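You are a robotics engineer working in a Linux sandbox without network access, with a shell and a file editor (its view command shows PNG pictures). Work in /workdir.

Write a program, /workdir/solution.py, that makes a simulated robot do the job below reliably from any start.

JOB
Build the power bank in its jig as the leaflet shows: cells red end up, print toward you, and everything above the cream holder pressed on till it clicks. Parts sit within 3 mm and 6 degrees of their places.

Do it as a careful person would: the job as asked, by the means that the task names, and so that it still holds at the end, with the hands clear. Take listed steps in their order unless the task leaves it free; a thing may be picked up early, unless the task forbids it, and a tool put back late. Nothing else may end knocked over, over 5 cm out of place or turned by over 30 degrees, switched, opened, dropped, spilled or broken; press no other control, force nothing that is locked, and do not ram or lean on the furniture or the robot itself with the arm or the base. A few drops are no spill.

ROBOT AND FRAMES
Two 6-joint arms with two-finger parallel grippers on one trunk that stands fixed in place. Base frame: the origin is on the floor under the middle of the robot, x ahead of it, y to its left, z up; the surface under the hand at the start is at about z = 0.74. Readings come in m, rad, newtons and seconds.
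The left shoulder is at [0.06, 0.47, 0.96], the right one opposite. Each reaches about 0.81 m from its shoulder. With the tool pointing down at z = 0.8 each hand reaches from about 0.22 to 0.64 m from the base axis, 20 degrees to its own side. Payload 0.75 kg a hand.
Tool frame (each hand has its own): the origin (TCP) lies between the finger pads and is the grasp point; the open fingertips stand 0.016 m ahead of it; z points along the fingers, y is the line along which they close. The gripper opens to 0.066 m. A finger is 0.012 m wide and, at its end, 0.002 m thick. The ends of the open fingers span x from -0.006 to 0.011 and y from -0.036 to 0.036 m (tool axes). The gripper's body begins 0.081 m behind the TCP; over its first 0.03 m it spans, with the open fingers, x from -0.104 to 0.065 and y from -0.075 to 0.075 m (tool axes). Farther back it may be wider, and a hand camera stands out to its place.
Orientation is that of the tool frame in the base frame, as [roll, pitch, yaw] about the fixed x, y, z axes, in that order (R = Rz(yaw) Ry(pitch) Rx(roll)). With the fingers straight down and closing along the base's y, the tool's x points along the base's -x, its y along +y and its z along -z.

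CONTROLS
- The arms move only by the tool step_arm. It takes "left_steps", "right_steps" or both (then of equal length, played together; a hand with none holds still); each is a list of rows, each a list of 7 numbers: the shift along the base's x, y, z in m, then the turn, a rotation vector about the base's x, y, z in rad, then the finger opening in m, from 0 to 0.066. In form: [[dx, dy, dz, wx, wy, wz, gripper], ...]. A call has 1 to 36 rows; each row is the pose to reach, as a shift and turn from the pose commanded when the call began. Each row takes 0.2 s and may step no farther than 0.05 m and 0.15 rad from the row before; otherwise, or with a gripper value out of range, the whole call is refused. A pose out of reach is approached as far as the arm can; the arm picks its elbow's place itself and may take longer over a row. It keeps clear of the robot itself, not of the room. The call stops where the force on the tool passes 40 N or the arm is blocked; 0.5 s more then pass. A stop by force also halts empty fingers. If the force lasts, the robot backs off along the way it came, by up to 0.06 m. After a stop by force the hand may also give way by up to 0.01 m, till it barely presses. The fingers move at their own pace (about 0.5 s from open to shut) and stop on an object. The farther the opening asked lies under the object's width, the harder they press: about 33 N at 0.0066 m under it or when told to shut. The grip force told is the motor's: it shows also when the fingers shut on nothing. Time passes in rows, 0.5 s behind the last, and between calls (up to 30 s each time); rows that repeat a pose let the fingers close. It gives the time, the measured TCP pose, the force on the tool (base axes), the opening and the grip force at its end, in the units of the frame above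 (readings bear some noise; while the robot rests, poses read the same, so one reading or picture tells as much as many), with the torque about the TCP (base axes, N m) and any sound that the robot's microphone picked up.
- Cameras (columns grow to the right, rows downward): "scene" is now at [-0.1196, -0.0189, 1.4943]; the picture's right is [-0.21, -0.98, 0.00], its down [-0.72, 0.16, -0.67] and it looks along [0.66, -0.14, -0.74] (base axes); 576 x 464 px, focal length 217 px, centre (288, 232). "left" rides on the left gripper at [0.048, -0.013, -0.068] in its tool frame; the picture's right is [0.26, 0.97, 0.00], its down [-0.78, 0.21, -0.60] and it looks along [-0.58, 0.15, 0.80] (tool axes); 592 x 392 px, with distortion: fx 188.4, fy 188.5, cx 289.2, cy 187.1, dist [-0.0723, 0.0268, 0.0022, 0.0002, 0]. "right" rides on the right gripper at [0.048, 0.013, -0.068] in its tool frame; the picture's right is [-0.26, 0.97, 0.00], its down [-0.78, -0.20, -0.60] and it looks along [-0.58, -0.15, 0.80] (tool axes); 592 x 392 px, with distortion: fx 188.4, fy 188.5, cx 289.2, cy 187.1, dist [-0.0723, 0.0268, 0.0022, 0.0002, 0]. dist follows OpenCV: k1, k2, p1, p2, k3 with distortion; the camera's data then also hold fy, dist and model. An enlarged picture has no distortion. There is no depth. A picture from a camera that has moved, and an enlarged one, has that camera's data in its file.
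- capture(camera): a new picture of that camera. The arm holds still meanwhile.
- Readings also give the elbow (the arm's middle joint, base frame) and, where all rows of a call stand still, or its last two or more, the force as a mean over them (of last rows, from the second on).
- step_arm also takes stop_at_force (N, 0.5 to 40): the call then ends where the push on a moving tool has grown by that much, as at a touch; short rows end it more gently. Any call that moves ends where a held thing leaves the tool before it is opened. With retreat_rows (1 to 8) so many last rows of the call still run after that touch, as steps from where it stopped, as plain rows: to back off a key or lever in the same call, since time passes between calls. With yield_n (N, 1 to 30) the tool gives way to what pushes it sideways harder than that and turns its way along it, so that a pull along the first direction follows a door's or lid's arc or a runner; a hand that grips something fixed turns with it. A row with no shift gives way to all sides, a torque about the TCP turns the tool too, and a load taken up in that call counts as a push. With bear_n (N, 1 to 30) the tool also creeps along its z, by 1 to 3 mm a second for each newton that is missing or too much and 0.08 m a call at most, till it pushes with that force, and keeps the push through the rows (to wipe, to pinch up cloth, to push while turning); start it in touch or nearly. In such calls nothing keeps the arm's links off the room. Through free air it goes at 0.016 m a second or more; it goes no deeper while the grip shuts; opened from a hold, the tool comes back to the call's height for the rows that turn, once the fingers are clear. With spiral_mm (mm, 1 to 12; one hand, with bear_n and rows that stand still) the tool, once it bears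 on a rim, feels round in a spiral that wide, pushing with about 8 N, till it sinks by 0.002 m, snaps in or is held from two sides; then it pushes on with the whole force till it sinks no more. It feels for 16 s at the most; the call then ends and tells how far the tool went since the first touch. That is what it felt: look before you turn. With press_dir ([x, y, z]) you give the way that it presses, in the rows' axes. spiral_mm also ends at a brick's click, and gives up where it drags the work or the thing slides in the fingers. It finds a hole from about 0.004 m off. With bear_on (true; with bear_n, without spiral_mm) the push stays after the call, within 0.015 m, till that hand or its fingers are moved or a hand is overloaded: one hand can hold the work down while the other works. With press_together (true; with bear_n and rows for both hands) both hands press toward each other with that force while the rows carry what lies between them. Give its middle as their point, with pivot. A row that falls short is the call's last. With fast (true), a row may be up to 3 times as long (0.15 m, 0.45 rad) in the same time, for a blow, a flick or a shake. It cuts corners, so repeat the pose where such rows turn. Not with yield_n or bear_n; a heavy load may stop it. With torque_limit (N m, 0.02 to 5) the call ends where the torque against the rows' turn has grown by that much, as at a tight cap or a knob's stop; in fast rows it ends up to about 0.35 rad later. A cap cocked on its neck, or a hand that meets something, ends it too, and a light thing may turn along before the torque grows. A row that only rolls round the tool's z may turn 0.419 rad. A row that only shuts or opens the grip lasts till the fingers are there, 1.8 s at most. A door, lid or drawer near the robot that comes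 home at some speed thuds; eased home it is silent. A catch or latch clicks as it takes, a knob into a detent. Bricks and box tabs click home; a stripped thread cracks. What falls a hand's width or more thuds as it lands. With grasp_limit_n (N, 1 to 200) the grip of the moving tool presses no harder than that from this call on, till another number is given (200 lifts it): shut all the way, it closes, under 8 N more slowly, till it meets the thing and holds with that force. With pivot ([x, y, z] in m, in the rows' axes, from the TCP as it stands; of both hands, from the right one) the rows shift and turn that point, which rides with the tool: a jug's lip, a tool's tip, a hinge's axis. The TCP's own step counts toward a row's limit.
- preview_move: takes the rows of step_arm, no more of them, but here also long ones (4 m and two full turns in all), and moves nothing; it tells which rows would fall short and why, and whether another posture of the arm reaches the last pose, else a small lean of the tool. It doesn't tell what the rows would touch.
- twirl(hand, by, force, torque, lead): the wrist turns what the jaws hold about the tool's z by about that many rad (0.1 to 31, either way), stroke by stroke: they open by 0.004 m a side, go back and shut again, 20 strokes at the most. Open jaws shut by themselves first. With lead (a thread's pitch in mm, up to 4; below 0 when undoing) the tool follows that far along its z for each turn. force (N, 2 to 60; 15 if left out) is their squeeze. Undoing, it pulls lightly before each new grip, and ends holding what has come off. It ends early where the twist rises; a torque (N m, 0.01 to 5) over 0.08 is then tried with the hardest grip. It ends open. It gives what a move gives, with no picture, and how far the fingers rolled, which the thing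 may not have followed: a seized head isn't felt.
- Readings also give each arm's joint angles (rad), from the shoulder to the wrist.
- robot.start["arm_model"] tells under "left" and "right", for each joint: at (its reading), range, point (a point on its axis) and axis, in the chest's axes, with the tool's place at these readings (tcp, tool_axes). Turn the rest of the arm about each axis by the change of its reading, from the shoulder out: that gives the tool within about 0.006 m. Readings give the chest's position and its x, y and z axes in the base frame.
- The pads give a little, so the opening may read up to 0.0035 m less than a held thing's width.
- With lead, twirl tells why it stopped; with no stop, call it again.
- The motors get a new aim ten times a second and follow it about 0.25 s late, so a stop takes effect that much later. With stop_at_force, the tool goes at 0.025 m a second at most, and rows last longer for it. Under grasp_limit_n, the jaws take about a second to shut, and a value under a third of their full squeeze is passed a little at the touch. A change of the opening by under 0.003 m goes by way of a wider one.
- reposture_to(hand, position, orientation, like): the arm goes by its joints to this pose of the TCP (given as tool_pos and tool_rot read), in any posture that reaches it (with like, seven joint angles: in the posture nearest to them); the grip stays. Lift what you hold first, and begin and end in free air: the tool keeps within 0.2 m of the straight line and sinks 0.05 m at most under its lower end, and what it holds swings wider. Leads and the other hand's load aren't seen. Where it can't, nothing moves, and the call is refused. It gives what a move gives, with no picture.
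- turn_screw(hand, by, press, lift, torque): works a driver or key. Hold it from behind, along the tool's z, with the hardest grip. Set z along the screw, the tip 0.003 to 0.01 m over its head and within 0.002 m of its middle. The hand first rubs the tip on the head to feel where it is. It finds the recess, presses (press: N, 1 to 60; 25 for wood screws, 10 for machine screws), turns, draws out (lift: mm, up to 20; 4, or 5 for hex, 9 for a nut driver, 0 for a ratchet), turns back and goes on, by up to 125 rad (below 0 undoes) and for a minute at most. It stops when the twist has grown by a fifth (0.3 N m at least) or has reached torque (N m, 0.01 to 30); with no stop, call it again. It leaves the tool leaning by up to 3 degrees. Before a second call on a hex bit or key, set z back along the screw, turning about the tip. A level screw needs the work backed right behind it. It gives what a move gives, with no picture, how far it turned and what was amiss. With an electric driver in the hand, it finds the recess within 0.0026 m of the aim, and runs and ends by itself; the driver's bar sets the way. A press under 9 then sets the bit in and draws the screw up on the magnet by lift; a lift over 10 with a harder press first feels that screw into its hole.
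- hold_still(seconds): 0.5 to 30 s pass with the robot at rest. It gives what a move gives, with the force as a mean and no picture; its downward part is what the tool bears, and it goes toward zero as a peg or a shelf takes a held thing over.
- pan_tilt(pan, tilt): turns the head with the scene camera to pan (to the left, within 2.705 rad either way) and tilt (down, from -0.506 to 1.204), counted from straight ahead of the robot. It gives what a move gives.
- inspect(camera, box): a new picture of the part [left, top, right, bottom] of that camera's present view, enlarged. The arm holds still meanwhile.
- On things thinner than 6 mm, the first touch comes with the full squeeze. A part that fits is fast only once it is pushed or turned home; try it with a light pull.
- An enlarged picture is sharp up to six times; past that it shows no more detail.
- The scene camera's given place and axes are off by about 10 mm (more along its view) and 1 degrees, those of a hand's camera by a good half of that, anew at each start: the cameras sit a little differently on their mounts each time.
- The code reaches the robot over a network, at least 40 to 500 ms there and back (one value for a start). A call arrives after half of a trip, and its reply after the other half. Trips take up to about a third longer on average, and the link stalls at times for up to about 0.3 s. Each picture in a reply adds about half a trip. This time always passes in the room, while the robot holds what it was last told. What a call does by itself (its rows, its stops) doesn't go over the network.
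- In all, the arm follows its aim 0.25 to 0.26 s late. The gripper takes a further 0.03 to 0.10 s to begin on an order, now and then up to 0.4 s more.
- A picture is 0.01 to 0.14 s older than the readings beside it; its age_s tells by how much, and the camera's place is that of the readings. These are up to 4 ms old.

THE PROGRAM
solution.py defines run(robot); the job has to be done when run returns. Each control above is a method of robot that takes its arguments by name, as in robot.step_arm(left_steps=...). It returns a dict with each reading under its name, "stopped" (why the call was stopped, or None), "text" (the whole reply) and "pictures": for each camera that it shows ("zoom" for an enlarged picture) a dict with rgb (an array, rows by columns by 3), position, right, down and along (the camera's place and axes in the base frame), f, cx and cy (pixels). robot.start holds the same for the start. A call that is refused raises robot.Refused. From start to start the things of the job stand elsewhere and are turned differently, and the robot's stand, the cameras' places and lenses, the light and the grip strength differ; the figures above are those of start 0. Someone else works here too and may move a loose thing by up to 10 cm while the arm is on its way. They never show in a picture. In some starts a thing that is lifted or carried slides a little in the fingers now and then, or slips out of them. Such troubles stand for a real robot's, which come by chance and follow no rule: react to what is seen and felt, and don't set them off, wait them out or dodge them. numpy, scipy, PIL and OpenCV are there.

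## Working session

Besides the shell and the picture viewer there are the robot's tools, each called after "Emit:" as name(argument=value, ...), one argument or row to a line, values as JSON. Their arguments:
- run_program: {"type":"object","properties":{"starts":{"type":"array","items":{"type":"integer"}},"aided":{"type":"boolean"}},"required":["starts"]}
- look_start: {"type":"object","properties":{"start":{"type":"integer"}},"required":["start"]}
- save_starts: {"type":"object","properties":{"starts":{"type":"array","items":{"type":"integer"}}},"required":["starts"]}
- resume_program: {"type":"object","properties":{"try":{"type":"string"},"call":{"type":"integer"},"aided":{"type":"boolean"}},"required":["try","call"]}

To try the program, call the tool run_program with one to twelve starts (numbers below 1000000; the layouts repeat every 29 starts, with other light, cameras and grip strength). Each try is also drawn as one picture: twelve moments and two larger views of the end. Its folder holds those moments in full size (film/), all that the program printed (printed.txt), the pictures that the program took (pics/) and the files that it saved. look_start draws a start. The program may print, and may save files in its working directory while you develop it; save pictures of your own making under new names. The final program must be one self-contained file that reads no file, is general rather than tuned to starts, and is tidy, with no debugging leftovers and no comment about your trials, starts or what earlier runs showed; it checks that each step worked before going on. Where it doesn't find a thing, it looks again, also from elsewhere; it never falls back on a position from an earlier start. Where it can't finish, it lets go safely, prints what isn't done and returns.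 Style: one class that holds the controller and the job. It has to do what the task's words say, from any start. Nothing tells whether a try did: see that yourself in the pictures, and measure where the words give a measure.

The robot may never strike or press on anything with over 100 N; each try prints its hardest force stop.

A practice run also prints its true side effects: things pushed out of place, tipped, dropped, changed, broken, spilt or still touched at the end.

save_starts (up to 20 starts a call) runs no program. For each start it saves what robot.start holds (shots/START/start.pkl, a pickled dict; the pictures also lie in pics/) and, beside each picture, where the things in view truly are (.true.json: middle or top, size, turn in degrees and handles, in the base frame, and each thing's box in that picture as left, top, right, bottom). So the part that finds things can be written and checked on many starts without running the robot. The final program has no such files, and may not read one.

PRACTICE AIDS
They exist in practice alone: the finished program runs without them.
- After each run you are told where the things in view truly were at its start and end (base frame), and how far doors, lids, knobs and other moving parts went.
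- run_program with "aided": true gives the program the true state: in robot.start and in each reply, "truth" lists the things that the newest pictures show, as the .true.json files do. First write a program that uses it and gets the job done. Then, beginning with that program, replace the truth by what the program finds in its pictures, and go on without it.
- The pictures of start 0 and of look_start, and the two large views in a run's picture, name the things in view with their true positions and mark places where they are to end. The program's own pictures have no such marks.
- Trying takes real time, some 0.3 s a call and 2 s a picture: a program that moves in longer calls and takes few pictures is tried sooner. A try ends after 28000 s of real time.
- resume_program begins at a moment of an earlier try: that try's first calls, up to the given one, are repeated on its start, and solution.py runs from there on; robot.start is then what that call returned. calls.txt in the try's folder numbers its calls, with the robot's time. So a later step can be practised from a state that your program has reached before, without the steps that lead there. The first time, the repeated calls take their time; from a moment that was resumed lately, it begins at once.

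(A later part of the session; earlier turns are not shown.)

```bash
cd /workdir/src; cat f_job.py
```

```text
# ---------------------------------------------------------------- the controller

MOUNT = pose(Rotation.from_matrix([[-0.2557, -0.776, -0.5766], [0.9668, -0.2052, -0.1526], [0, -0.5964, 0.8027]]).as_matrix(), (0.0475, 0.0127, -0.068))
LEARNING = np.array([0.5, 0.6, 0.35, 0.15, 0.15, 0.15])
PARKED = np.array([-0.15, -0.45, 1.75, 0, 1.6, 0])


class Snag(Exception):
    """A step did not work out."""


class PowerBankBuilder:
    def __init__(self, robot):
        self.robot = robot
        self.random = np.random.default_rng(0)
        self.arms = [self.new_arm("right", 1), self.new_arm("left", -1)]
        self.lenses = robot.start["pictures"]
        self.room = pose(turn(Z * np.pi / 2), (-0.065, -0.6225, -0.748))
        self.head = EYE
        self.things = []
        self.clicks = 0
        self.note(robot.start)

    # ------------------------------------------------------------ talking to the robot

    @staticmethod
    def new_arm(name, side):
        mirror = np.diag([1, side, 1, 1]) @ MOUNT @ np.diag([side, 1, 1, 1])
        return Record(name=name, signs=np.array([side, 1, 1, side, 1, side]), shoulder=np.array([0.06, -0.47 * side, 0.96]),
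                      mount=mirror, eye=mirror, base=EYE, bias=np.zeros(6), sightings=[], trim=np.zeros((2, 6)), ways=np.zeros(6),
                      width=WIDEST, held=None)

    def note(self, reply):
        """Takes in a reply's readings."""
        for arm in self.arms:
            if arm.name + "_tool_pos" in reply:
                rot = Rotation.from_euler("xyz", reply[arm.name + "_tool_rot"]).as_matrix()
                arm.counted = np.array(reply[arm.name + "_joint angles"])[READ] * arm.signs
                arm.joints = joints_for(pose(rot, reply[arm.name + "_tool_pos"] - arm.shoulder), arm.counted, 0.08 * MM, 0.002)
                arm.opening = reply[arm.name + "_gripper_width"]
                if arm.held:
                    arm.held.pose = self.tool(arm) @ inverse(arm.grasp)
        return reply

    def call(self, control, **arguments):
        return self.note(getattr(self.robot, control)(**arguments))

    def other(self, arm):
        return self.arms[arm is self.arms[0]]

    def tool(self, arm, joints=None):
        """The tool's true pose in the station's frame."""
        return arm.base @ chain((arm.joints if joints is None else joints) + arm.bias)[0]

    def postures(self, arm, tools):
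        return joint_solutions(inverse(arm.base) @ tools) - arm.bias

    def posture_near(self, arm, tools, joints):
        """Of the two postures for each tool pose, the one nearer to these joints."""
        both = self.postures(arm, tools)
        first = np.abs(both[..., 0, :] - joints).sum(-1) < np.abs(both[..., 1, :] - joints).sum(-1)
        return np.where(first[..., None], both[..., 0, :], both[..., 1, :])

    # ------------------------------------------------------------ moving

    def lead(self, arm, joints, ways):
        """How far the joints' aims must lead them so that they move these ways (-1 to 1)."""
        torques = weight_torques(joints)
        trim = np.where(ways > 0, arm.trim[1], arm.trim[0])
        return ways * (DRAG + LOADED_DRAG * np.abs(torques)) - SAG * torques + np.abs(ways) * trim

    def play(self, arm, aims, width=None, **options):
        """Plays joint aims as rows of step_arm."""
        arm.width = arm.width if width is None else float(np.clip(width, 0, WIDEST))
        start = chain(arm.aim)[0]
        rows = np.c_[offset(start, chain(np.array(aims))[0]), np.full(len(aims), arm.width)]
        reply = self.call("step_arm", **{arm.name + "_steps": rows.tolist()}, **options)
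        arm.aim = arm.joints if "commanded pose is now" in (reply["stopped"] or "") else aims[-1]
        return reply

    def grip(self, arm, width, **options):
        return self.play(arm, [arm.aim], width, **options)

    def swing(self, arm, joints, splits=2):
        """Goes to a posture through free air, in shorter swings if the robot refuses a long one."""
        ways = np.sign(joints - arm.joints)
        aim = np.clip(joints + self.lead(arm, joints, 0.7 * ways), LOWEST + 0.005, HIGHEST - 0.005)
        tool = chain(aim)[0]
        try:
            self.call("reposture_to", hand=arm.name, position=(tool[:3, 3] + arm.shoulder).tolist(),
                      orientation=Rotation.from_matrix(tool[:3, :3]).as_euler("xyz").tolist(), like=np.insert(aim * arm.signs, 2, 0).tolist())
            arm.aim, arm.ways = aim, ways
            arm.trim *= 0.5
        except self.robot.Refused:
            if splits:
                for stop in ((arm.joints + joints) / 2, joints):
                    self.swing(arm, stop, splits - 1)
            else:
                rows = int(np.abs(joints - arm.joints).sum() / 0.06) + 2
                self.follow(arm, np.linspace(arm.joints, joints, min(rows, 35))[1:], learn=False)

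    def follow(self, arm, path, width=None, learn=True):
        """Leads the joints along a path, taking up each joint's slack where it turns back."""
        last, lag, aims = arm.joints, arm.aim - arm.joints, []
        ways, driven = arm.ways.copy(), np.zeros(6, bool)
        for joints in path:
            moving = np.abs(joints - last) > 0.0004
            ways = np.where(moving, np.sign(joints - last), ways)
            driven |= moving
            lag = np.where(driven, self.lead(arm, joints, ways * np.where(ways == arm.ways, 1, 0.8)), lag)
            if not aims:
                aims.append(arm.joints + lag)
            aims.append(joints + lag)
            last = np.where(moving, joints, last)
        reply = self.play(arm, aims, width)
        arm.ways = ways
        if learn:
            missing = LEARNING * np.clip(arm.aim - arm.joints - self.lead(arm, arm.joints, ways), -0.008, 0.008)
            arm.trim[(ways > 0).astype(int), np.arange(6)] += np.where(driven, missing, 0)
        return reply

    def straight(self, arm, start, goal, pace):
        """The joint path from a posture straight to a tool pose, in steps of pace metres at most."""
        begin = self.tool(arm, start)
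        step = offset(begin, goal)
        rows = int(np.clip(np.ceil(max(np.linalg.norm(step[:3]), 0.2 * np.linalg.norm(step[3:])) / pace), 1, 34))
        return self.posture_near(arm, nudged(begin, np.outer(np.arange(1, rows + 1) / rows, step)), start)

    def glide(self, arm, goal, pace=8 * MM, width=None, learn=True):
        path = self.straight(arm, arm.joints, goal, pace)
        if leeway(path).min() < 0:
            raise Snag("the way leads out of reach")
        return self.follow(arm, path, width, learn)

    def settle(self, arm, goal, tolerance, point=PAD, tries=4):
        """Corrects the arm until a point of the tool is where the goal has it, within a tolerance along x, y and z."""
        scale = np.r_[np.broadcast_to(tolerance, 3), [0.025] * 3]
        for attempt in range(tries + 1):
            tool = self.tool(arm)
            miss = np.r_[carry(goal, point) - carry(tool, point), offset(tool, goal)[3:]] / scale
            if np.linalg.norm(miss) < 1 or attempt == tries:
                return np.linalg.norm(miss)
            rows = np.kron(np.eye(2), arm.base[:3, :3]) @ jacobian(arm.joints + arm.bias, point) / scale[:, None]
            self.follow(arm, [arm.joints + np.linalg.solve(rows.T @ rows + np.eye(6) / 0.025 ** 2, rows.T @ miss)])

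    def arm_solids(self, arm):
        """The hand, the forearm and what the hand holds, as (shape, pose) pairs."""
        _, axes, points = chain(arm.joints + arm.bias)
        forearm = arm.base @ pose(np.column_stack([np.cross(axes[2], axes[3]), axes[2], axes[3]]), points[2])
        return self.hand_solids(arm) + [(FOREARM_SHAPE, forearm)] + ([(arm.held.part.shape, arm.held.pose)] if arm.held else [])

    def put(self, thing, m):
        """Takes a thing to be at this pose, also within the hand that holds it."""
        thing.pose = m
        for arm in self.arms:
            if arm.held is thing:
                arm.grasp = inverse(m) @ self.tool(arm)

    def lying(self, but=None):
        """The things that no hand holds, as (shape, pose) pairs."""
        return [(thing.part.shape, thing.pose) for thing in self.things if thing is not but and all(thing is not arm.held for arm in self.arms)]

    def obstacles(self, but=None, arm=None):
        """All that is in a hand's way; with an arm, the other arm too."""
        return placed((ROOM, EYE), (PLATFORM, self.room), (STATION, EYE), (BASE, EYE), *self.lying(but), *(self.arm_solids(self.other(arm)) if arm else []))

    def arm_gaps(self, arm, joints, solids):
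        """How far the arm and its load stay from the solids in these postures."""
        tools, _, points = chain(joints + arm.bias)
        tools, points = arm.base @ tools, carry(arm.base, points)
        forearm = points[:, 2:3] + np.linspace(0, 1, 8)[:, None] * (points[:, 3:4] - points[:, 2:3])
        gaps = np.minimum(hand_gaps(tools, arm.opening, solids), distances(forearm, solids, 0.07).min(1) - 0.045)
        if arm.held:
            gaps = np.minimum(gaps, distances(carry(tools @ inverse(arm.grasp), arm.held.part.points), solids).min(1))
        return gaps

    def way_to(self, arm, goal, solids):
        """Postures by way of which the arm gets to the goal without touching anything."""
        start = arm.joints
        ends = self.arm_gaps(arm, np.array([start, goal]), solids)
        tips = self.tool(arm, np.array([start, goal]))[:, :3, 3]

        def free(a, b, margin):
            path = np.linspace(a, b, int(np.abs(b - a).max() / 0.04) + 3)
            away = np.linalg.norm(self.tool(arm, path)[:, None, :3, 3] - tips, axis=2)
            return (self.arm_gaps(arm, path, solids) > np.minimum((ends - MM + 0.12 * away).min(1), margin)).all()

        def raised(joints, by):
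            return np.clip(joints + by * np.array([0, -1, 0.25, 0, 0, 0]), LOWEST + 0.05, HIGHEST - 0.05)

        for margin in (16 * MM, 8 * MM):
            routes = [[], [raised((start + goal) / 2, 0.2)], [raised((start + goal) / 2, 0.45)]]
            routes += [[raised(start, by), raised(goal, by)] for by in (0.12, 0.25, 0.5, 0.8)]
            routes += [[raised(end, self.random.uniform(0.05, 0.7)) + self.random.normal(0, 0.12, 6) * [1, 0, 1, 1, 1, 0] for end in (start, goal)] for _ in range(25)]
            for route in routes:
                stops = np.clip([start] + route + [goal], LOWEST, HIGHEST)
                if all(free(a, b, margin) for a, b in zip(stops, stops[1:])):
                    return stops
        raise Snag("there is no free way for the %s arm" % arm.name)

    def travel(self, arm, goal):
        """Takes the arm to a posture, in swings that stay near straight lines."""
        stops = self.way_to(arm, goal, self.obstacles(arm=arm))
        for a, b in zip(stops, stops[1:]):
            for pieces in range(1, 6):
                tips = self.tool(arm, np.linspace(a, b, 8 * pieces + 1))[:, :3, 3]
                bows = np.array([tips[8 * i:8 * i + 9] - np.linspace(tips[8 * i], tips[8 * i + 8], 9) for i in range(pieces)])
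                if np.linalg.norm(bows, axis=2).max() < 0.13 and bows[..., 2].min() > -0.03:
                    break
            for joints in np.linspace(a, b, pieces + 1)[1:]:
                self.swing(arm, joints)

    def park(self, arm):
        if np.abs(arm.joints - PARKED).max() > 0.1:
            self.travel(arm, PARKED)

    # ------------------------------------------------------------ looking

    def hand_solids(self, arm):
        return [(body, self.tool(arm)) for body in (fingers_shape(arm.opening), PALM_SHAPE)]

    def look(self, arm, points=None):
        """A picture from a hand's camera (the scene camera, without an arm), enlarged to frame the points."""
        name = arm.name if arm else "scene"
        lens = self.lenses[name]
        size = np.array(lens["rgb"].shape[1::-1])
        low, high = np.zeros(2), size
        if points is not None:
            local = carry(inverse(self.tool(arm) @ arm.eye if arm else self.head), points.reshape(-1, 3))
            flat = np.clip(local[:, :2] / np.maximum(local[:, 2:], 0.01), -1.6, 1.6)
            k1, k2 = lens.get("dist", (0, 0))[:2]
            square = np.square(flat).sum(1, keepdims=True)
            pixels = np.clip(lens["f"] * flat * (1 + k1 * square + k2 * square ** 2) + [lens["cx"], lens["cy"]], 0, size)
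            span = size * np.clip((np.ptp(pixels, axis=0) / size).max(), 1 / 6, 1)
            low = np.clip((pixels.min(0) + pixels.max(0) - span) / 2, 0, size - span)
            high = low + span
        pic = picture(self.call("inspect", camera=name, box=np.r_[low, high].round().astype(int).tolist())["pictures"]["zoom"])
        if arm:
            arm.joints = joints_for(shifted(pic.pose @ inverse(arm.mount), -arm.shoulder), arm.counted, 0.08 * MM, 0.001)
        pic.pose = self.tool(arm) @ arm.eye if arm else self.head
        pic.hands = [body for each in self.arms for body in self.arm_solids(each)[:1 if each is arm else 3]]
        pic.blockers = placed(*pic.hands).planes
        return pic

    def look_at(self, arm, thing, also=np.zeros((0, 3))):
        """A picture of a thing and of some more points, with all that may hide the thing."""
        middle = carry(thing.pose, thing.part.middle)
        pic = self.look(arm, np.vstack([middle + (carry(thing.pose, thing.part.points) - middle) * 1.15, middle + 0.02 * np.r_[np.eye(3), -np.eye(3)], also]))
        pic.blockers = np.vstack([placed(*pic.hands, *self.lying(thing), (BASE, EYE)).planes, placed((STATION, EYE)).planes[1:]])
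        return pic

    def vantages(self, arm, target, distance, zeniths=(0, 50 * DEG), n=1500):
        """Postures from which the hand's camera sees a point above the fingertips."""
        zenith, azimuth, roll = self.random.uniform([zeniths[0], -np.pi, -np.pi], [zeniths[1], np.pi, np.pi], (n, 3)).T
        rot = turn(np.outer(azimuth, Z)) @ turn(np.outer(np.pi + zenith, Y)) @ turn(np.outer(roll, Z))
        cameras = pose(rot @ turn(-0.38 * X), target - distance * rot[:, :, 2])
        joints = self.postures(arm, cameras @ inverse(arm.eye)).reshape(-1, 6)
        return joints[leeway(joints) > 0.4]

    # ------------------------------------------------------------ calibration

    def find_station(self):
        """Finds the station with the scene camera, and so where the robot stands."""
        told = picture(self.lenses["scene"]).pose
        for cover in (spread([0.05, 0.03, 0.01], [0.02, 0.02, 0.03]), spread(0.005, 0.01)):
            self.head = self.room @ told
            self.stand()
            pic = self.look(None, STATION.corners[0] * 1.1)
            found = locate(STATION, EYE, pic, cover, 20000)
            self.head = inverse(found.pose) @ self.head
            step = offset(found.pose, EYE)
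            self.room = pose(turn(step[5] * Z), step[:3] * [1, 1, 0]) @ self.room
        self.stand()
        return found

    def stand(self):
        for arm in self.arms:
            arm.base = self.room @ pose(at=arm.shoulder)

    def find_fingers(self, arm):
        """Finds how the hand's camera sits, from the fingers in its pictures."""
        found = Record(pose=EYE, cover=about(spread(6 * MM, 0.008), EYE, arm.mount[:3, 3]))
        for width in (0.03, WIDEST):
            self.grip(arm, width)
            pic = self.look(arm, carry(self.tool(arm), np.array([(0, y, z) for y in (-0.04, 0.04) for z in (-0.025, 0.03)])))
            pic.pose, pic.blockers = arm.mount, pic.blockers[:0]
            found = locate(fingers_shape(arm.opening), found.pose, pic, found.cover + spread(0.2 * MM, 0.001), 4000)
        arm.eye = inverse(found.pose) @ arm.mount
        arm.fingers = inverse(arm.eye), np.linalg.inv(np.linalg.cholesky(found.cover + spread(0.2 * MM, 0.002)))
        return found

    def sight_station(self, arm):
        """Takes the station in the hand camera's view as one more measurement of the arm."""
        pic = self.look(arm)
        doubt = 0.15 if len(arm.sightings) > 3 else 1
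        found = locate(STATION, EYE, pic, about(spread(0.015 * doubt, 0.04 * doubt), EYE, pic.pose[:3, 3]), 5000)
        if found.match > 0.45 and found.seen > 80:
            cover = found.cover + about(spread(0.3 * MM, 0.0015), EYE, pic.pose[:3, 3])
            arm.sightings.append((arm.joints, inverse(pic.pose) @ found.pose, np.linalg.inv(np.linalg.cholesky(cover))))
            self.adjust(arm)
        return found

    def adjust(self, arm):
        """Fits the joints' zeros, the camera's mount and the shoulder's place to all sightings."""
        joints, stations, weights = map(np.array, zip(*arm.sightings))
        eye, base = inverse(arm.fingers[0]), self.room @ pose(at=arm.shoulder)
        usual = np.array([0.01] * 3 + [0.04] * 3 + [0.015, 0.015, 0.004, 0.004, 0.004, 0.02])

        def misfit(p):
            arm.bias, arm.base, arm.eye = p[:6], nudged(base, p[6:12]), nudged(EYE, p[12:]) @ eye
            misses = weights @ offset(EYE, self.tool(arm, joints) @ arm.eye @ stations)[..., None]
            return np.r_[misses.ravel(), p[:12] / usual, arm.fingers[1] @ p[12:]]

        return misfit(least_squares(misfit, np.zeros(18), loss="soft_l1", f_scale=2, x_scale=0.01, diff_step=None, max_nfev=30).x)

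    def calibrate(self, arm):
        side = arm.signs[0]
        for x, y in ((150, -150), (0, 0), (50, -100), (-50, -150), (0, 0), (150, -100), (-70, -100), (0, -50)):
            target = np.array([x if side > 0 else -x - 180, y, 0]) * MM
            joints = self.vantages(arm, target, 0.3)
            tools = self.tool(arm, joints)
            joints = joints[(carry(tools, SKIN[::4, :3])[..., 2].min(1) > 0.14) & (hand_gaps(tools, WIDEST, placed((ROOM, EYE))) > 0.015)]
            novelty = np.min([np.linalg.norm(np.sin((joints - before[0]) / 2), axis=1) for before in arm.sightings or [(PARKED,)]], axis=0)
            self.swing(arm, joints[np.argmax(novelty - 0.08 * np.abs(joints - arm.joints).sum(1))])
            found = self.sight_station(arm)
            print(arm.name, arm.joints.round(2), round(found.match, 2), found.seen, (offset(EYE, found.pose) * 1e3).round(1))
        self.swing(arm, PARKED)

    def prepare(self):
        self.stand()
        for arm in self.arms:
            self.swing(arm, PARKED)
        print(self.find_station().match, self.room[:3, 3])
        for arm in self.arms:
            found = self.find_fingers(arm)
            print(found.match, (offset(EYE, found.pose) * 1e3).round(1))
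            self.calibrate(arm)
            print((arm.bias * 1e3).round(1), (offset(self.room @ pose(at=arm.shoulder), arm.base) * 1e3).round(1), self.adjust(arm).std())
```

```bash
cd /workdir/src; cat g_plan.py h_handle.py
```

```text
    # ------------------------------------------------------------ planning grasps
    # A part gets from grasp to grasp by being set down on the table or by being handed over.
    # Costs stand for risk; they are infinite for what can't be done.

    def reach_costs(self, arm, *tools):
        """The cost of passing through these tool poses, for both wrist postures."""
        joints = self.postures(arm, np.array(tools))
        room = np.where(np.abs(np.diff(joints, axis=0)).max((0, -1)) < 0.9, leeway(joints).min(0), 0)
        return np.where(room > 0.1, (0.3 / np.maximum(room, 0.1)) ** 2, np.inf)

    def pick_costs(self, arm, tools, widths, room, solids):
        """The cost of coming to these tool poses and of lifting from them, and the opening to come with."""
        back = tools @ pose(at=-RUN_IN * Z)
        costs = self.reach_costs(arm, back, tools, shifted(tools, LIFT * Z)).min(-1)
        ok = np.flatnonzero(np.isfinite(costs) & (carry(tools, PALM_SHAPE.corners.reshape(-1, 3))[..., 2].min(1) > TABLE))
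        run_in = np.minimum(*[hand_gaps(tools[ok] @ pose(at=-by * Z), widths[ok] + 2 * SPARES[1], solids) for by in (0.015, RUN_IN)])
        ok, run_in = ok[run_in > -MM], run_in[run_in > -MM]
        openings = np.minimum(widths[ok] + 2 * SPARES[:, None], WIDEST)
        risks = np.array([gap_cost(np.minimum(hand_gaps(tools[ok], opening, solids), run_in)) + gap_cost(own[ok]) for opening, own in zip(openings, room)])
        total, best = np.full(len(tools), np.inf), widths.copy()
        total[ok], best[ok] = costs[ok] + risks.min(0), openings[risks.argmin(0), np.arange(len(ok))]
        return total, best

    def pick_table(self, arm, part, poses, solids):
        """pick_costs for the part at each of these poses, each of its like turns and each grasp."""
        tools = (poses[:, None] @ part.turns)[:, :, None] @ part.grasps
        repeats = len(poses) * len(part.turns)
        costs, openings = self.pick_costs(arm, tools.reshape(-1, 4, 4), np.tile(part.widths, repeats), np.tile(part.room, repeats), solids)
        return costs.reshape(tools.shape[:3]), openings.reshape(tools.shape[:3])

    def seat_costs(self, arm, part, seat, grasps, widths, solids):
        """The poses in which the part may enter its seat (turned alike, leaning), and their cost with each grasp."""
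        goals = (seat @ LEANS[:, None] @ part.turns).reshape(-1, 4, 4)
        tools = (goals[:, None] @ grasps).reshape(-1, 4, 4)
        costs = 3 * self.reach_costs(arm, shifted(tools, part.release / 2 * Z), shifted(tools, (part.entry + HOVER) * Z)).min(-1)
        ok = np.flatnonzero(np.isfinite(costs))
        openings, high = np.tile(widths, len(goals))[ok] + 2 * SPARES[0], shifted(tools[ok], part.release * Z)
        costs[ok] += gap_cost(np.minimum(*[hand_gaps(high @ pose(at=-by * Z), openings, solids) for by in (0, 0.012)]))
        costs[ok] += 0.15 * gap_cost(np.maximum(hand_gaps(tools[ok], openings, solids), 0)) + 1.5 * (1 - tools[ok, 2, 0])
        return goals, costs.reshape(len(goals), -1) + 40 * np.abs(goals[:, 1:2, 2])

    @staticmethod
    def pass_costs(part, grasps, widths, taken):
        """The cost of handing the part from these grasps to the part's grasp number taken, for each like turn."""
        tools = (inverse(part.turns @ part.grasps[taken])[:, None] @ grasps).reshape(-1, 4, 4)
        ok = np.flatnonzero(tools[:, 2, 2] < 0.35)
        taker = placed((fingers_shape(part.widths[taken] + 2 * SPARES[1]), EYE), (fingers_shape(part.widths[taken]), EYE), (PALM_SHAPE, EYE), (WRIST_SHAPE, EYE))
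        costs = np.full(len(tools), np.inf)
        costs[ok] = 3 + 2 * gap_cost(np.minimum(*[hand_gaps(tools[ok], np.tile(widths, len(part.turns))[ok] + by, taker) for by in (0, 2 * SPARES[0])]) - MM)
        costs[ok] += 1 + tools[ok, 2, 2]
        return costs.reshape(len(part.turns), -1)

    def free_spot(self, part, solids, height=0.0):
        """A place over the table, between the arms, as far as may be from all things."""
        spots = np.array([(x, y, TABLE + 0.035) for x in np.arange(-0.12, 0.121, 0.02) for y in np.arange(-0.35, -0.245, 0.02)])
        spots[:, 0] += (self.arms[0].base[0, 3] + self.arms[1].base[0, 3]) / 2
        things = np.array([carry(m, body.corners.mean((0, 1))) for body, m in self.lying()] + [Z]).reshape(-1, 3)
        sizes = np.array([np.ptp(body.corners.reshape(-1, 3), axis=0).max() / 2 for body, _ in self.lying()] + [0])
        clear = (np.linalg.norm(spots[:, None, :2] - things[:, :2], axis=2) - sizes).min(1) - part.size.max() / 2
        reach = np.max([np.linalg.norm(spots[:, :2] - arm.base[:2, 3], axis=1) for arm in self.arms], 0)
        return spots[np.argmax(np.minimum(clear, 0.04) + 0.3 * np.minimum(clear, 0.14) - 0.5 * np.maximum(reach, 0.53) - 0.1 * np.abs(spots[:, 1] + 0.3))] * [1, 1, 0]

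    def resting_places(self, part, spot):
        """The part's safe poses on the table at a spot."""
        places = (ROUND[:, None] @ np.array(part.rests).reshape(-1, 4, 4))[:1 if len(part.turns) > 2 else None].reshape(-1, 4, 4)
        at = spot - carry(places, part.middle)
        at[:, 2] = TABLE - carry(places, part.points)[..., 2].min(1, initial=1)
        return shifted(places, at)

    def chart(self, thing, seat):
        """For each hand and grasp, what it still costs to get the thing to the seat."""
        part, solids = thing.part, self.obstacles(thing)
        places = self.resting_places(part, self.free_spot(part, solids))
        rest = np.array([self.pick_table(arm, part, places, solids)[0].min(1) for arm in self.arms])
        values = np.array([self.seat_costs(arm, part, seat, part.grasps, part.widths, solids)[1].min(0) for arm in self.arms]) + part.costs
        for _ in range(3):
            from_rest = 3 + (rest + values[:, None]).min((0, 2))
            better = (rest + from_rest[:, None]).min(1, initial=np.inf)
            for giver in (0, 1):
                for taken in self.best_grasps(values[1 - giver]):
                    if taken not in part.passes:
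                        part.passes[taken] = self.pass_costs(part, part.grasps, part.widths, taken).min(0)
                    better[giver] = np.minimum(better[giver], part.passes[taken] + values[1 - giver, taken])
            values = np.minimum(values, better + part.costs)
        return Record(seat=seat, solids=solids, values=values, places=places, from_rest=3 + (rest + values[:, None]).min((0, 2)))

    @staticmethod
    def best_grasps(values, most=25):
        order = np.argsort(values)[:most]
        return order[np.isfinite(values[order])]

    def best_pick(self, thing, chart, arms=None):
        """The cheapest way to take up a thing that lies somewhere."""
        part, options = thing.part, []
        for index, arm in enumerate(self.arms):
            if arms is None or arm in arms:
                costs, openings = (table[0] for table in self.pick_table(arm, part, thing.pose[None], self.obstacles(thing)))
                costs = costs + chart.values[index] + self.random.uniform(0, thing.mishaps, costs.shape)
                like, i = np.unravel_index(costs.argmin(), costs.shape)
                options.append(Record(cost=costs[like, i], arm=arm, grasp=part.turns[like] @ part.grasps[i], width=part.widths[i], opening=openings[like, i]))
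        return min(options, key=lambda option: option.cost)

    def best_move(self, arm, chart):
        """What best to do next with the thing that the arm holds: seat it, set it down or hand it over."""
        part, grasp, width = arm.held.part, arm.grasp[None], np.array([arm.grip_width])
        goals, costs = self.seat_costs(arm, part, chart.seat, grasp, width, chart.solids)
        options = [Record(cost=costs.min(), action="seat", goal=goals[costs.argmin()])]
        goals = (chart.places[:, None] @ part.turns).reshape(-1, 4, 4)
        if len(goals):
            costs = self.pick_costs(arm, shifted(goals @ grasp, MM * Z), width.repeat(len(goals)), np.tile(SPARES[:, None], len(goals)), chart.solids)[0]
            costs += chart.from_rest.repeat(len(part.turns))
            options.append(Record(cost=costs.min(), action="rest", goal=goals[costs.argmin()]))
        values = chart.values[int(arm is self.arms[0])]
        for taken in self.best_grasps(values, 40):
            costs = self.pass_costs(part, grasp, width, taken)[:, 0] + values[taken] + self.random.uniform(0, arm.held.mishaps)
            options.append(Record(cost=costs.min(), action="pass", grasp=part.turns[costs.argmin()] @ part.grasps[taken], width=part.widths[taken]))
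        return min(options, key=lambda option: option.cost)
    # ------------------------------------------------------------ handling parts

    def come_to(self, arm, *tools):
        """Travels to the first of some tool poses, in the posture that serves best for all of them."""
        joints = self.postures(arm, tools[0])
        costs = self.reach_costs(arm, *tools) + 0.1 * np.nan_to_num(np.abs(joints - arm.joints).sum(1))
        if not np.isfinite(costs.min()):
            raise Snag("out of the %s arm's reach" % arm.name)
        self.travel(arm, joints[costs.argmin()])

    def relax(self, arm):
        """Takes the strain off the joints' friction, so that the arm does not creep."""
        arm.ways = np.zeros(6)
        self.play(arm, [arm.joints + self.lead(arm, arm.joints, arm.ways)])

    def find_in_hand(self, arm):
        """Measures how the held thing sits between the fingers."""
        thing, tool = arm.held, self.tool(arm)
        cover = about(turned(spread([1.5 * MM, 0.4 * MM, 1.5 * MM], [0.05, 0.06, 0.03]), tool[:3, :3]), thing.pose, carry(tool, PAD))
        found = locate(thing.part.shape, thing.pose, self.look_at(arm, thing), cover)
        self.trace("in hand", found, thing.pose, tool)
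        if found.match > 0.4:
            self.put(thing, found.pose)
        return found

    def grasp(self, arm, thing, grasp, width, opening, doubt):
        """Comes up to a thing, takes aim by the hand's camera and closes the fingers on it."""
        body, back = thing.part.shape, pose(at=-RUN_IN * Z)
        self.grip(arm, opening)
        self.come_to(arm, thing.pose @ grasp @ back, thing.pose @ grasp, shifted(thing.pose @ grasp, LIFT * Z))
        anchor, cover = thing.pose, about(doubt, thing.pose, carry(thing.pose, thing.part.middle))
        found = locate(body, anchor, self.look_at(arm, thing), cover, 3000)
        self.trace("far", found, anchor)
        if found.match < 0.5:
            raise Snag("the %s is not where it was" % thing.part.name)
        self.put(thing, found.pose)
        near = pose(at=-0.016 * Z)
        self.glide(arm, thing.pose @ grasp @ near)
        found = locate(body, thing.pose, self.look_at(arm, thing), found.cover + spread(0.3 * MM, 0.005))
        self.trace("near", found, thing.pose)
        self.put(thing, found.pose)
        self.settle(arm, thing.pose @ grasp @ near, 1.8 * MM, tries=2)
        self.glide(arm, thing.pose @ grasp, 4 * MM)
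        self.settle(arm, thing.pose @ grasp, 1.4 * MM)
        self.trace("at", None, thing.pose @ grasp, self.tool(arm))
        self.grip(arm, 0)
        print("   opening %.1f for %.1f" % (arm.opening / MM, width / MM))
        if not width - max(4.5 * MM, 0.1 * width) < arm.opening < width + 2.5 * MM:
            self.let_go(arm, opening)
            raise Snag("the fingers missed the %s" % thing.part.name)
        tool = self.tool(arm)
        centred = shifted(thing.pose, tool[:3, 1] * (tool[:3, 1] @ (tool[:3, 3] - (thing.pose @ grasp)[:3, 3])))
        arm.held, arm.grasp, arm.grip_width = thing, inverse(centred) @ tool, width

    def let_go(self, arm, opening, away=RUN_IN):
        """Opens the fingers and draws them back."""
        self.grip(arm, opening)
        arm.held = None
        self.glide(arm, self.tool(arm) @ pose(at=-away * Z))

    def pick_up(self, thing, pick):
        self.grasp(pick.arm, thing, pick.grasp, pick.width, pick.opening, thing.doubt)
        self.glide(pick.arm, shifted(self.tool(pick.arm), LIFT * Z))
        self.find_in_hand(pick.arm)

    def set_down(self, arm, goal):
        thing, tool = arm.held, goal @ arm.grasp
        self.come_to(arm, shifted(tool, 0.025 * Z), tool)
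        self.glide(arm, shifted(tool, 5 * MM * Z))
        self.settle(arm, shifted(tool, 5 * MM * Z), 2.5 * MM, tries=2)
        self.glide(arm, shifted(tool, -3 * MM * Z), 2 * MM, learn=False)
        self.trace("down", None, goal, thing.pose)
        at = shifted(goal, (thing.pose[:3, 3] - goal[:3, 3]) * [1, 1, 0])
        self.let_go(arm, arm.grip_width + 2 * SPARES[2])
        thing.pose, thing.doubt = at, spread([2 * MM, 2 * MM, 1.5 * MM], [0.02, 0.02, 0.05])

    def meeting(self, giver, grasp):
        """A pose of the held thing, low over the table, at which both hands can hold it."""
        thing, taker = giver.held, self.other(giver)
        solids = self.obstacles()
        poses = pose(Rotation.random(4000, rng=self.random).as_matrix())
        poses = shifted(poses, self.free_spot(thing.part, solids) + self.random.uniform([-0.02, -0.03, 0.05], [0.02, 0.03, 0.16], (4000, 3)) - carry(poses, thing.part.middle))
        costs = 12 * carry(poses, thing.part.middle)[:, 2]
        for arm, g in ((giver, giver.grasp), (taker, grasp)):
            tools = poses @ g
            joints = np.nan_to_num(self.postures(arm, tools))
            costs += (self.reach_costs(arm, tools, tools @ pose(at=-RUN_IN * Z)) + 0.08 * np.abs(joints - arm.joints).sum(-1)).min(-1)
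            costs += 2 * np.maximum(tools[:, 2, 2], 0) + np.maximum(tools[:, 0, 2] * arm.signs[0], -0.3)
        best = poses[self.best_grasps(costs, 150)]
        gaps = np.min([hand_gaps(best @ g @ pose(at=-by * Z), WIDEST, solids) for g in (giver.grasp, grasp) for by in (0, RUN_IN)]
                      + [distances(carry(best, thing.part.points), solids).min(1)], 0)
        if not (gaps > 0.015).any():
            raise Snag("the hands find no place to meet")
        return best[np.argmax(gaps > 0.015)]

    def hand_over(self, giver, grasp, width):
        thing, taker = giver.held, self.other(giver)
        tool = self.meeting(giver, grasp) @ giver.grasp
        self.come_to(giver, tool, tool @ pose(at=-RUN_IN * Z))
        self.relax(giver)
        self.find_in_hand(giver)
        self.grasp(taker, thing, grasp, width, min(width + 2 * SPARES[1], WIDEST), spread(2.5 * MM, 0.03))
        giver.held = None
        self.let_go(giver, giver.grip_width + 2 * SPARES[1], 0.06)
        self.find_in_hand(taker)
        self.park(giver)

    def fetch(self, thing, seat):
        """Gets a thing into a hand in such a way that it can be seated; tells the hand and the pose to aim for."""
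        chart = self.chart(thing, seat)
        for _ in range(8):
            arm = next((arm for arm in self.arms if arm.held), None)
            if arm is None:
                pick = self.best_pick(thing, chart)
                print("  pick", pick.arm.name, round(pick.cost, 1), carry(pick.grasp, PAD) * 1e3, pick.width)
                if not np.isfinite(pick.cost):
                    raise Snag("there is no way to take the %s" % thing.part.name)
                self.park(self.other(pick.arm))
                self.pick_up(thing, pick)
                continue
            move = self.best_move(arm, chart)
            print("  move", arm.name, move.action, round(move.cost, 1))
            if not np.isfinite(move.cost):
                raise Snag("there is no way on with the %s" % thing.part.name)
            if move.action == "seat":
                return arm, move.goal
            if move.action == "rest":
                self.set_down(arm, move.goal)
            else:
                self.hand_over(arm, move.grasp, move.width)
        raise Snag("the %s does not get into a fit grasp" % thing.part.name)

    # ------------------------------------------------------------ seating parts

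    def stack(self, but=None):
        return joined((BASE, EYE), *[(thing.part.shape, thing.pose) for thing in self.things if thing.seated and thing is not but])

    def watch(self, arm, target):
        """Sets a free hand's camera to look at a place on the jig from the side."""
        solids = self.obstacles(arm=arm)
        joints = np.vstack([self.vantages(arm, target, distance, (55 * DEG, 75 * DEG)) for distance in (0.17, 0.21, 0.26)])
        eyes = (self.tool(arm, joints) @ arm.eye)[:, :3, 3]
        upright = (self.tool(arm, joints) @ arm.eye)[:, 2, 1]
        costs = 20 * np.linalg.norm(eyes - target, axis=1) + 0.15 * np.abs(joints - arm.joints).sum(1) + upright + 2 * unit(eyes - target)[:, 0] * -arm.signs[0]
        joints = joints[np.argsort(costs)[:80]]
        free = self.arm_gaps(arm, joints, solids) > 0.014
        if free.any():
            self.travel(arm, joints[free.argmax()])
            self.relax(arm)

    def register(self, arm, thing, seat):
        """A picture of a thing at its seat, by which the arm's frame is also set right against the stack."""
        frame = np.vstack([carry(seat, thing.part.points), seat[:3, 3] + 0.035 * np.array([X, -X, Y, -Y])])
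        pic = self.look_at(arm, thing, frame)
        hiders, pic.blockers = pic.blockers, placed(*pic.hands, (thing.part.shape, thing.pose)).planes
        cover = about(spread(1.2 * MM, 0.005), EYE, seat[:3, 3])
        found = locate(self.stack(thing), EYE, pic, cover)
        self.trace("stack " + arm.name, found, EYE, None, seat[:3, 3])
        if found.match > 0.4:
            arm.base, pic.pose, cover = inverse(found.pose) @ arm.base, inverse(found.pose) @ pic.pose, found.cover
            if arm.held:
                thing.pose = inverse(found.pose) @ thing.pose
        pic.blockers, pic.cover = hiders, cover + about(spread(0.1 * MM, 0.001), EYE, seat[:3, 3])
        return pic

    def measure(self, arms, thing, seat, cover):
        """Measures a thing against the stack with the hands' cameras; tells how well the best picture matches."""
        best = 0
        for arm in arms:
            pic = self.register(arm, thing, seat)
            found = locate(thing.part.shape, thing.pose, pic, cover)
            self.trace("  thing", found, thing.pose)
            best = max(best, found.match)
            if found.match > 0.45:
                self.put(thing, found.pose)
                cover = found.cover
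        return best

    def insert(self, arm, goal, seat):
        """Leads the held thing into its seat and lets it go."""
        thing, arms = arm.held, (arm, self.other(arm))
        part = thing.part

        def tool_at(height, aside=(0, 0)):
            return shifted(goal, [*aside, height]) @ arm.grasp

        def measure(shift, angle):
            return self.measure(arms, thing, seat, about(spread(shift, angle), thing.pose, carry(self.tool(arm), PAD)))

        self.come_to(arm, tool_at(part.entry + HOVER), tool_at(part.release / 2))
        self.watch(arms[1], seat[:3, 3] + (part.entry + 0.01) * Z)
        measure(1.5 * MM, 0.04)
        self.glide(arm, tool_at(part.entry + 4 * MM), 3 * MM)
        outward = unit(seat[:2, 3] - arm.base[:2, 3])
        spots = np.mgrid[-3:3.1:0.25, -3:3.1:0.25].reshape(2, -1).T * MM
        chances = 1 / (1 + np.square(spots / (0.9 * MM)).sum(1)) ** 2
        for attempt in range(25):
            if attempt % 3 == 0:
                measure(0.8 * MM, 0.02)
            aside = spots[chances.argmax()] - 0.4 * MM * outward
            miss = self.settle(arm, tool_at(part.entry + 3 * MM, aside), [0.6 * MM, 0.6 * MM, 2 * MM], inverse(arm.grasp)[:3, 3], 3)
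            before = thing.pose[:3, 3] - goal[:3, 3]
            reply = self.glide(arm, tool_at(part.entry - 4.5 * MM, aside), 2 * MM, learn=False)
            at = thing.pose[:3, 3] - goal[:3, 3]
            print("   peck", attempt, (aside * 1e3).round(1), round(miss, 1), (before * 1e3).round(1), (at * 1e3).round(1), (offset(goal, thing.pose)[3:] * 1e3).round(), reply[arm.name + "_force"], reply.get("sound", ""))
            if at[2] < part.entry - 2.2 * MM:
                break
            swept = np.linspace(at[:2], at[:2] - 1.5 * MM * outward, 5)[:, None]
            chances *= 1 - 0.8 * np.exp(-np.square((spots - swept) / (0.5 * MM)).sum(2).min(0))
            self.glide(arm, tool_at(part.entry + 3 * MM, at[:2]), 5 * MM, learn=False)
        else:
            raise Snag("the %s does not enter its seat" % part.name)
        heights = np.linspace(-1.5 * MM, part.release, 12)
        clear = hand_gaps(np.array([tool_at(max(h, 0)) for h in heights]), arm.grip_width + 2 * SPARES[0], self.obstacles()) > 0.5 * MM
        reply = self.glide(arm, tool_at(heights[np.argmax(clear) if clear.any() else -1], at[:2]), 2 * MM, learn=False)
        print("   sunk", ((thing.pose[:3, 3] - goal[:3, 3]) * 1e3).round(1), (offset(goal, thing.pose)[3:] * 1e3).round(), reply[arm.name + "_force"], reply.get("sound", ""))
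        self.let_go(arm, arm.grip_width + 2 * SPARES[0], 0.03)

    def inspect_seat(self, arms, thing, seat):
        """How far a thing that was let go lies off its seat."""
        like = seat @ thing.part.turns
        seat = like[np.linalg.norm(offset(like, thing.pose)[:, 3:], axis=1).argmin()]
        thing.pose = shifted(seat, np.clip(thing.pose[2, 3] - seat[2, 3], 0, 0.004) / 2 * Z)
        self.measure(arms, thing, seat, spread([0.7 * MM, 0.7 * MM, 3 * MM], 0.03))
        print("   seated", (offset(seat, thing.pose) * 1e3).round(1))

    def press(self, arm, point, force):
        """Presses down on a point with the shut fingertips."""
        tilt, way, roll = np.mgrid[25:66:8, -40:41:10, 0:360:90].reshape(3, -1) * DEG
        way += np.arctan2(*(point - arm.base[:3, 3])[1::-1])
        rot = turn(np.outer(way, Z)) @ turn(np.outer(np.pi - tilt, Y)) @ turn(np.outer(roll, Z))
        tips = TIP_EDGES[(rot[:, 2] @ TIP_EDGES.T).argmin(1)]
        tools = pose(rot, point - (rot @ tips[..., None])[..., 0])
        costs = self.reach_costs(arm, shifted(tools, 0.015 * Z), shifted(tools, -4 * MM * Z)).min(-1) + 2 * tilt + 0.3 * (1 - np.cos(roll))
        costs += gap_cost(hand_gaps(shifted(tools, 4 * MM * Z), 0, self.obstacles()))
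        tool, tip = tools[costs.argmin()], tips[costs.argmin()]
        self.grip(arm, 0)
        self.come_to(arm, shifted(tool, 0.015 * Z), tool)
        self.glide(arm, shifted(tool, 5 * MM * Z), 4 * MM)
        self.settle(arm, shifted(tool, 5 * MM * Z), [MM, MM, 2.5 * MM], tip)
        self.glide(arm, shifted(tool, -4 * MM * Z), 3 * MM, learn=False)
        touching, before = arm.aim, carry(self.tool(arm), tip)
        give = jacobian(arm.joints, tip)[:3].T @ (-Z) / STIFFNESS
        print("   press tilt %.0f roll %.0f touch" % (tilt[costs.argmin()] / DEG, roll[costs.argmin()] / DEG), ((before - point) * 1e3).round(1))
        last = 0
        for f in force:
            reply = self.play(arm, [touching + give * g for g in (*np.linspace(last, f, 4)[1:], f)])
            last = f
            print("    F", f, ((carry(self.tool(arm), tip) - before) * 1e3).round(1), reply[arm.name + "_force"], [l for l in reply["text"].split("\n") if "sound" in l or "heard" in l or "click" in l])
            if reply["stopped"] or "click" in reply["text"]:
                break
        self.play(arm, np.linspace(arm.aim, touching, 4)[1:])
        self.glide(arm, shifted(self.tool(arm), 0.02 * Z), learn=False)

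    def trace(self, tag, found, before, frame=None, at=None):
        after = frame if found is None else found.pose
        step = offset(before, after)
        if at is not None:
            step[:3] = carry(after, at) - at
        if found is None:
            step[:3] = carry(after, PAD) - carry(before, PAD)
        elif frame is not None:
            step = (step.reshape(2, 3) @ frame[:3, :3]).ravel()
        print("   %d %s" % (self.robot.n, tag), "" if found is None else "%.2f/%d" % (found.match, found.seen), (step[:3] * 1e3).round(1), (step[3:] * 1e3).round(),
              "" if found is None else "sd %s %s" % ((np.sqrt(np.diag(found.cover))[:3] * 1e3).round(1), (np.sqrt(np.diag(found.cover))[3:] * 1e3).round()))
```

```bash
cd /workdir/dev; cat rec.py hand0.py x4.py vw.py met.py ed.py sol.py; cat ../src/build.py
```

```text
# ---- development recorder (never part of the final file)
import pickle, time, traceback, os, copy
np.set_printoptions(linewidth=220, suppress=True, precision=3)
KIND = {p.name: p for p in PARTS}
class Recorder:
    def __init__(s, robot):
        s.r = robot; s.start = robot.start; s.Refused = robot.Refused; s.log = []; s.n = 0; s.npic = 0; s.job = None; s.t0 = time.time(); s.views = []
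    def __getattr__(s, name):
        def f(**kw):
            try: r = getattr(s.r, name)(**kw)
            except s.Refused as e:
                s.n += 1; s.log.append(dict(call=name, kw=kw, n=s.n, refused=str(e))); print('REFUSED', name, str(e)[:200]); raise
            s.n += 1
            e = {k: v for k, v in r.items() if k != 'pictures'}; e.update(call=name, kw=kw, n=s.n); s.log.append(e); s.last = r
            if r.get('stopped'): print('  STOPPED', s.n, r['stopped'])
            return r
        return f
def save_view(job, pic, arm):
    n = job.robot.n
    cv2.imwrite('v%04d.png' % n, pic.rgb[..., ::-1])
    job.robot.views.append(dict(n=n, f=pic.f, centre=pic.centre, pose=pic.pose.copy(), blockers=pic.blockers, arm=arm.name if arm else None,
        tools={a.name: job.tool(a) for a in job.arms}, openings={a.name: a.opening for a in job.arms}))
    pic.n = n
def checkpoint(job, name=None):
    state = {k: v for k, v in job.__dict__.items() if k != 'robot'}
    for t in job.things: t.part = t.part.name
    pickle.dump(state, open('state_%04d.pkl' % job.robot.n, 'wb'))
    for t in job.things: t.part = KIND[t.part]
    if name != 'quiet': print('checkpoint', job.robot.n, name or '', 'real %.0f s' % (time.time() - job.robot.t0))
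def restore(job, path):
    job.__dict__.update(pickle.load(open(path, 'rb'))); job.robot.n = int(path[-8:-4])
    for t in job.things: t.part = KIND[t.part]
    job.note(job.robot.start)
class Dev(PowerBankBuilder):
    def look(self, arm, points=None):
        pic = super().look(arm, points); save_view(self, pic, arm); checkpoint(self, 'quiet'); return pic
def develop(robot, f, cls=None):
    R = Recorder(robot); job = (cls or Dev)(R)
    try: f(job)
    except Exception as e: print('EXC', repr(e)[:300], ' <- '.join('%s:%d' % (fr.name, fr.lineno) for fr in traceback.extract_tb(e.__traceback__)[::-1][:8]))
    finally: pickle.dump((R.log, R.views), open('log.pkl', 'wb')); print('calls', R.n, 'pics', len(R.views), 'real %.0f s' % (time.time() - R.t0), 'cpu %.0f' % time.process_time())
def tl(az, tilt, roll=0):
    """tool rotation: z tilted from straight down toward azimuth az (station frame); roll 0 = camera on the inner side"""
    return turn(Z * az * DEG) @ turn(Y * (180 - tilt) * DEG) @ turn(Z * roll * DEG)
def at_pad(rot, p): return pose(rot, np.array(p) * MM - rot @ PAD)
def goto(job, arm, T):
    S = job.postures(arm, T); S = S[leeway(S) > 0.02]
    if not len(S): raise Snag('no ik %s' % T[:3, 3])
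    job.swing(arm, S[np.abs(S - arm.joints).sum(1).argmin()])
def miss(job, arm, T): return ((carry(job.tool(arm), PAD) - carry(T, PAD)) * 1e3).round(2), (offset(T, job.tool(arm))[3:] * 1e3).round(0)
def new_thing(part, m): return Record(part=part, pose=m, mishaps=0, seated=False)
def rough0(job):
    def at(part, x, y, z, yaw, rest=UPRIGHT):
        m = pose(turn(Z * np.pi / 2), (-0.065, -0.6225, -0.748)) @ pose(turn(Z * yaw * DEG), (x, y, z)) @ rest
        return new_thing(part, m @ pose(at=-part.middle))
    T = [at(CELL, *c, 0) for c in ((.448,.295,.7805),(.448,.243,.7805),(.448,.191,.7805),(.374,.163,.7725),(.546,.315,.7805),(.513,.243,.7805),(.513,.191,.7805),(.513,.139,.7805))]
    T += [at(HOLDER,.653,.305,.762,123), at(RAIL,.599,.088,.7605,-146), at(RAIL,.41,.046,.754,97,ON_FRONT), at(BOARD,.5,.022,.7605,-90), at(DISPLAY,.501,-.138,.756,88),
          at(SHELL,.594,-.244,.792,44), at(LID,.376,-.318,.755,83), at(BUTTON,.453,-.2,.755,0), at(PLUG,.575,-.335,.758,0), at(PLUG,.535,.07,.758,0), at(PLUG,.33,-.17,.7445,0,ON_FRONT)]
    return T
def exp(job):
    restore(job, '/workdir/runs/010_start0/state_0046.pkl')
    for arm in job.arms: arm.home = arm.base
    job.things = rough0(job)
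    for t in job.things: t.doubt = spread([3 * MM, 3 * MM, 1.5 * MM], [.03, .03, .08])
    for i, k in ((3, 0), (7, 1), (2, 2)):
        thing, seat = job.things[i], CELL.seats[k]; print('cell', k)
        arm, goal = job.fetch(thing, seat)
        job.insert(arm, goal, seat); job.inspect_seat((job.other(arm), arm), thing, seat); thing.seated = True
        for arm in job.arms: arm.base = arm.home
        checkpoint(job)
def run(robot): develop(robot, exp)
from sol import *
import pickle
from tile import tile
np.set_printoptions(linewidth=220,suppress=True,precision=2)
KIND={p.name:p for p in PARTS}
def load(run):
    L,V=pickle.load(open('/workdir/runs/%s/log.pkl'%run,'rb')); return L,{v['n']:dict(v,run=run) for v in V}
def view(v):
    rgb=cv2.imread('/workdir/runs/%s/v%04d.png'%(v['run'],v['n']))[...,::-1]; m=v['pose']
    p=picture(dict(rgb=rgb,f=v['f'],cx=v['centre'][0],cy=v['centre'][1],right=m[:3,0],down=m[:3,1],along=m[:3,2],position=m[:3,3])); p.blockers=v['blockers']; return p
def draw(pic,*bodies,gamma=1.0,scale=1):
    im=(255*(pic.rgb[...,::-1]/255.)**gamma).astype(np.uint8); im=cv2.resize(im,None,fx=scale,fy=scale,interpolation=cv2.INTER_CUBIC)
    cols=[(0,255,255),(255,0,255),(0,255,0),(255,255,0),(0,128,255)]
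    for k,(b,m) in enumerate(bodies):
        o=outline(b,m,pic)
        for p,n in zip(o.pixels,o.normals):
            t=np.array([n[1],-n[0]])*1.5; p=(p+.5)*scale-.5
            cv2.line(im,tuple(((p-t)*16).astype(int)),tuple(((p+t)*16).astype(int)),cols[k%5],1,cv2.LINE_AA,4)
    return im
def job_from(path):
    job=PowerBankBuilder.__new__(PowerBankBuilder); job.__dict__.update(pickle.load(open('/workdir/runs/'+path,'rb')))
    for t in job.things: t.part=KIND[t.part]
    return job
from vw import *
def refine(build,P,obs,fixed=(),sd=1.0,cover=None,iters=4,slack=1.2*MM,quiet=False):
    """obs: list of [pic, pose]; each pose is free. P: dict of params (mm)."""
    P=dict(P); P0=dict(P); names=[k for k in P if k not in fixed]; cover=spread(5*MM,.08) if cover is None else cover; anchors=[o[1] for o in obs]
    for it in range(iters):
        body=build(**P); H=np.eye(len(names))/sd**2; g=np.array([P0[k]-P[k] for k in names])/sd**2; ms=[]
        alts=[]
        for k in names:
            for d in (.01,-.01):
                b=build(**{**P,k:P[k]+d})
                if len(b.edges)==len(body.edges): alts.append((b,d)); break
        for o,a in zip(obs,anchors):
            pic=o[0]; f=fit(body,o[1],pic,cover,slack,a); o[1]=m=f.seems; ms.append(f.match); seen=outline(body,m,pic)
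            if len(seen.index)<6: continue
            px=max((slack if it<2 else slack/2)*.5*pic.f/np.median(seen.depth),1.5)
            miss,sure=nearest_edges(*edge_candidates(pic,seen,int(2*px+2)),np.zeros(len(seen.index)),px)
            w=sure/(1+(miss/px)**2)**2/(.5**2+(.05*MM*pic.f/seen.depth)**2)
            eye=carry(inverse(m),pic.pose[:3,3])
            def sh(b,mm): return ((project(pic,carry(mm,edge_points(b,eye)[0][seen.index]))[0]-seen.pixels)*seen.normals).sum(1)
            A=np.array([sh(b,m)/d for b,d in alts]).T; B=np.array([sh(body,nudged(m,e*1e-5))/1e-5 for e in np.eye(6)]).T
            pr=np.linalg.inv(cover); BB=np.linalg.inv(B.T@(B*w[:,None])+pr); AB=A.T@(B*w[:,None])
            H+=A.T@(A*w[:,None])-AB@BB@AB.T; g+=A.T@(w*miss)-AB@BB@(B.T@(w*miss)+pr@offset(m,a))
        s=np.linalg.solve(H,g)
        for k,d in zip(names,s): P[k]+=d
    sdv=np.sqrt(np.diag(np.linalg.inv(H)))
    if not quiet: print(' '.join('%s=%.2f(%.2f)'%(k,P[k],e) for k,e in zip(names,sdv)),'match',np.round(ms,2))
    return P
def thing_obs(run,n,index,V=None):
    """picture n with the pose that the job believed just before it"""
    V=V or load(run)[1]; job=job_from('%s/state_%04d.pkl'%(run,n)); return [view(V[n]),job.things[index].pose],job
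import os
os.chdir('/workdir/src')
def sub(f,a,b,n=1):
    s=open(f).read(); assert s.count(a)>=1,(f,a); open(f,'w').write(s.replace(a,b) if n==0 else s.replace(a,b,n))
def between(f,a,b,new):
    s=open(f).read(); i=s.index(a); j=s.index(b,i+1) if b else len(s); open(f,'w').write(s[:i]+new+s[j:])
import sys; sys.path.insert(0,'/workdir/src')
import build
open('/workdir/dev/_sol.py','w').write(build.source())
from _sol import *
import _sol
import sys,glob
def source(extra=()):
    out=''
    for f in sorted(glob.glob('/workdir/src/[a-z]_*.py'))+list(extra):
        t=open(f).read().rstrip('\n')+'\n'
        out+=('' if not out else '\n' if t.startswith('    ') else '\n\n')+t
    return out
if __name__=='__main__':
    open('/workdir/solution.py','w').write(source(sys.argv[1:]))
```

```bash
cd /workdir; ls; ls start0/pics pics | head -60; ls runs
```

```text
dev
mos.py
pics
runs
shots
solution.py
src
start0
t1.py
pics:
a.png
b.png
m1.png
m2.png
m3.png
m4.png
m5.png
m6.png
m7.png
m8.png
m9.png

start0/pics:
000_left.json
000_left.png
000_right.json
000_right.png
000_scene.json
000_scene.png
002_start1
003_start0
004_start1
004_start2
004_start3
004_start4
004_start5
004_start6
004_start7
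004_start8
004_start9
006_start0
007_start0
008_start0
008_start2
008_start7
009_start0
010_start0
011_start0
012_start0
013_start0
014_start0
015_start0
016_start0
017_start0
018_start0
019_start0
020_start0
```

View /workdir/runs/010_start0/v0004.png

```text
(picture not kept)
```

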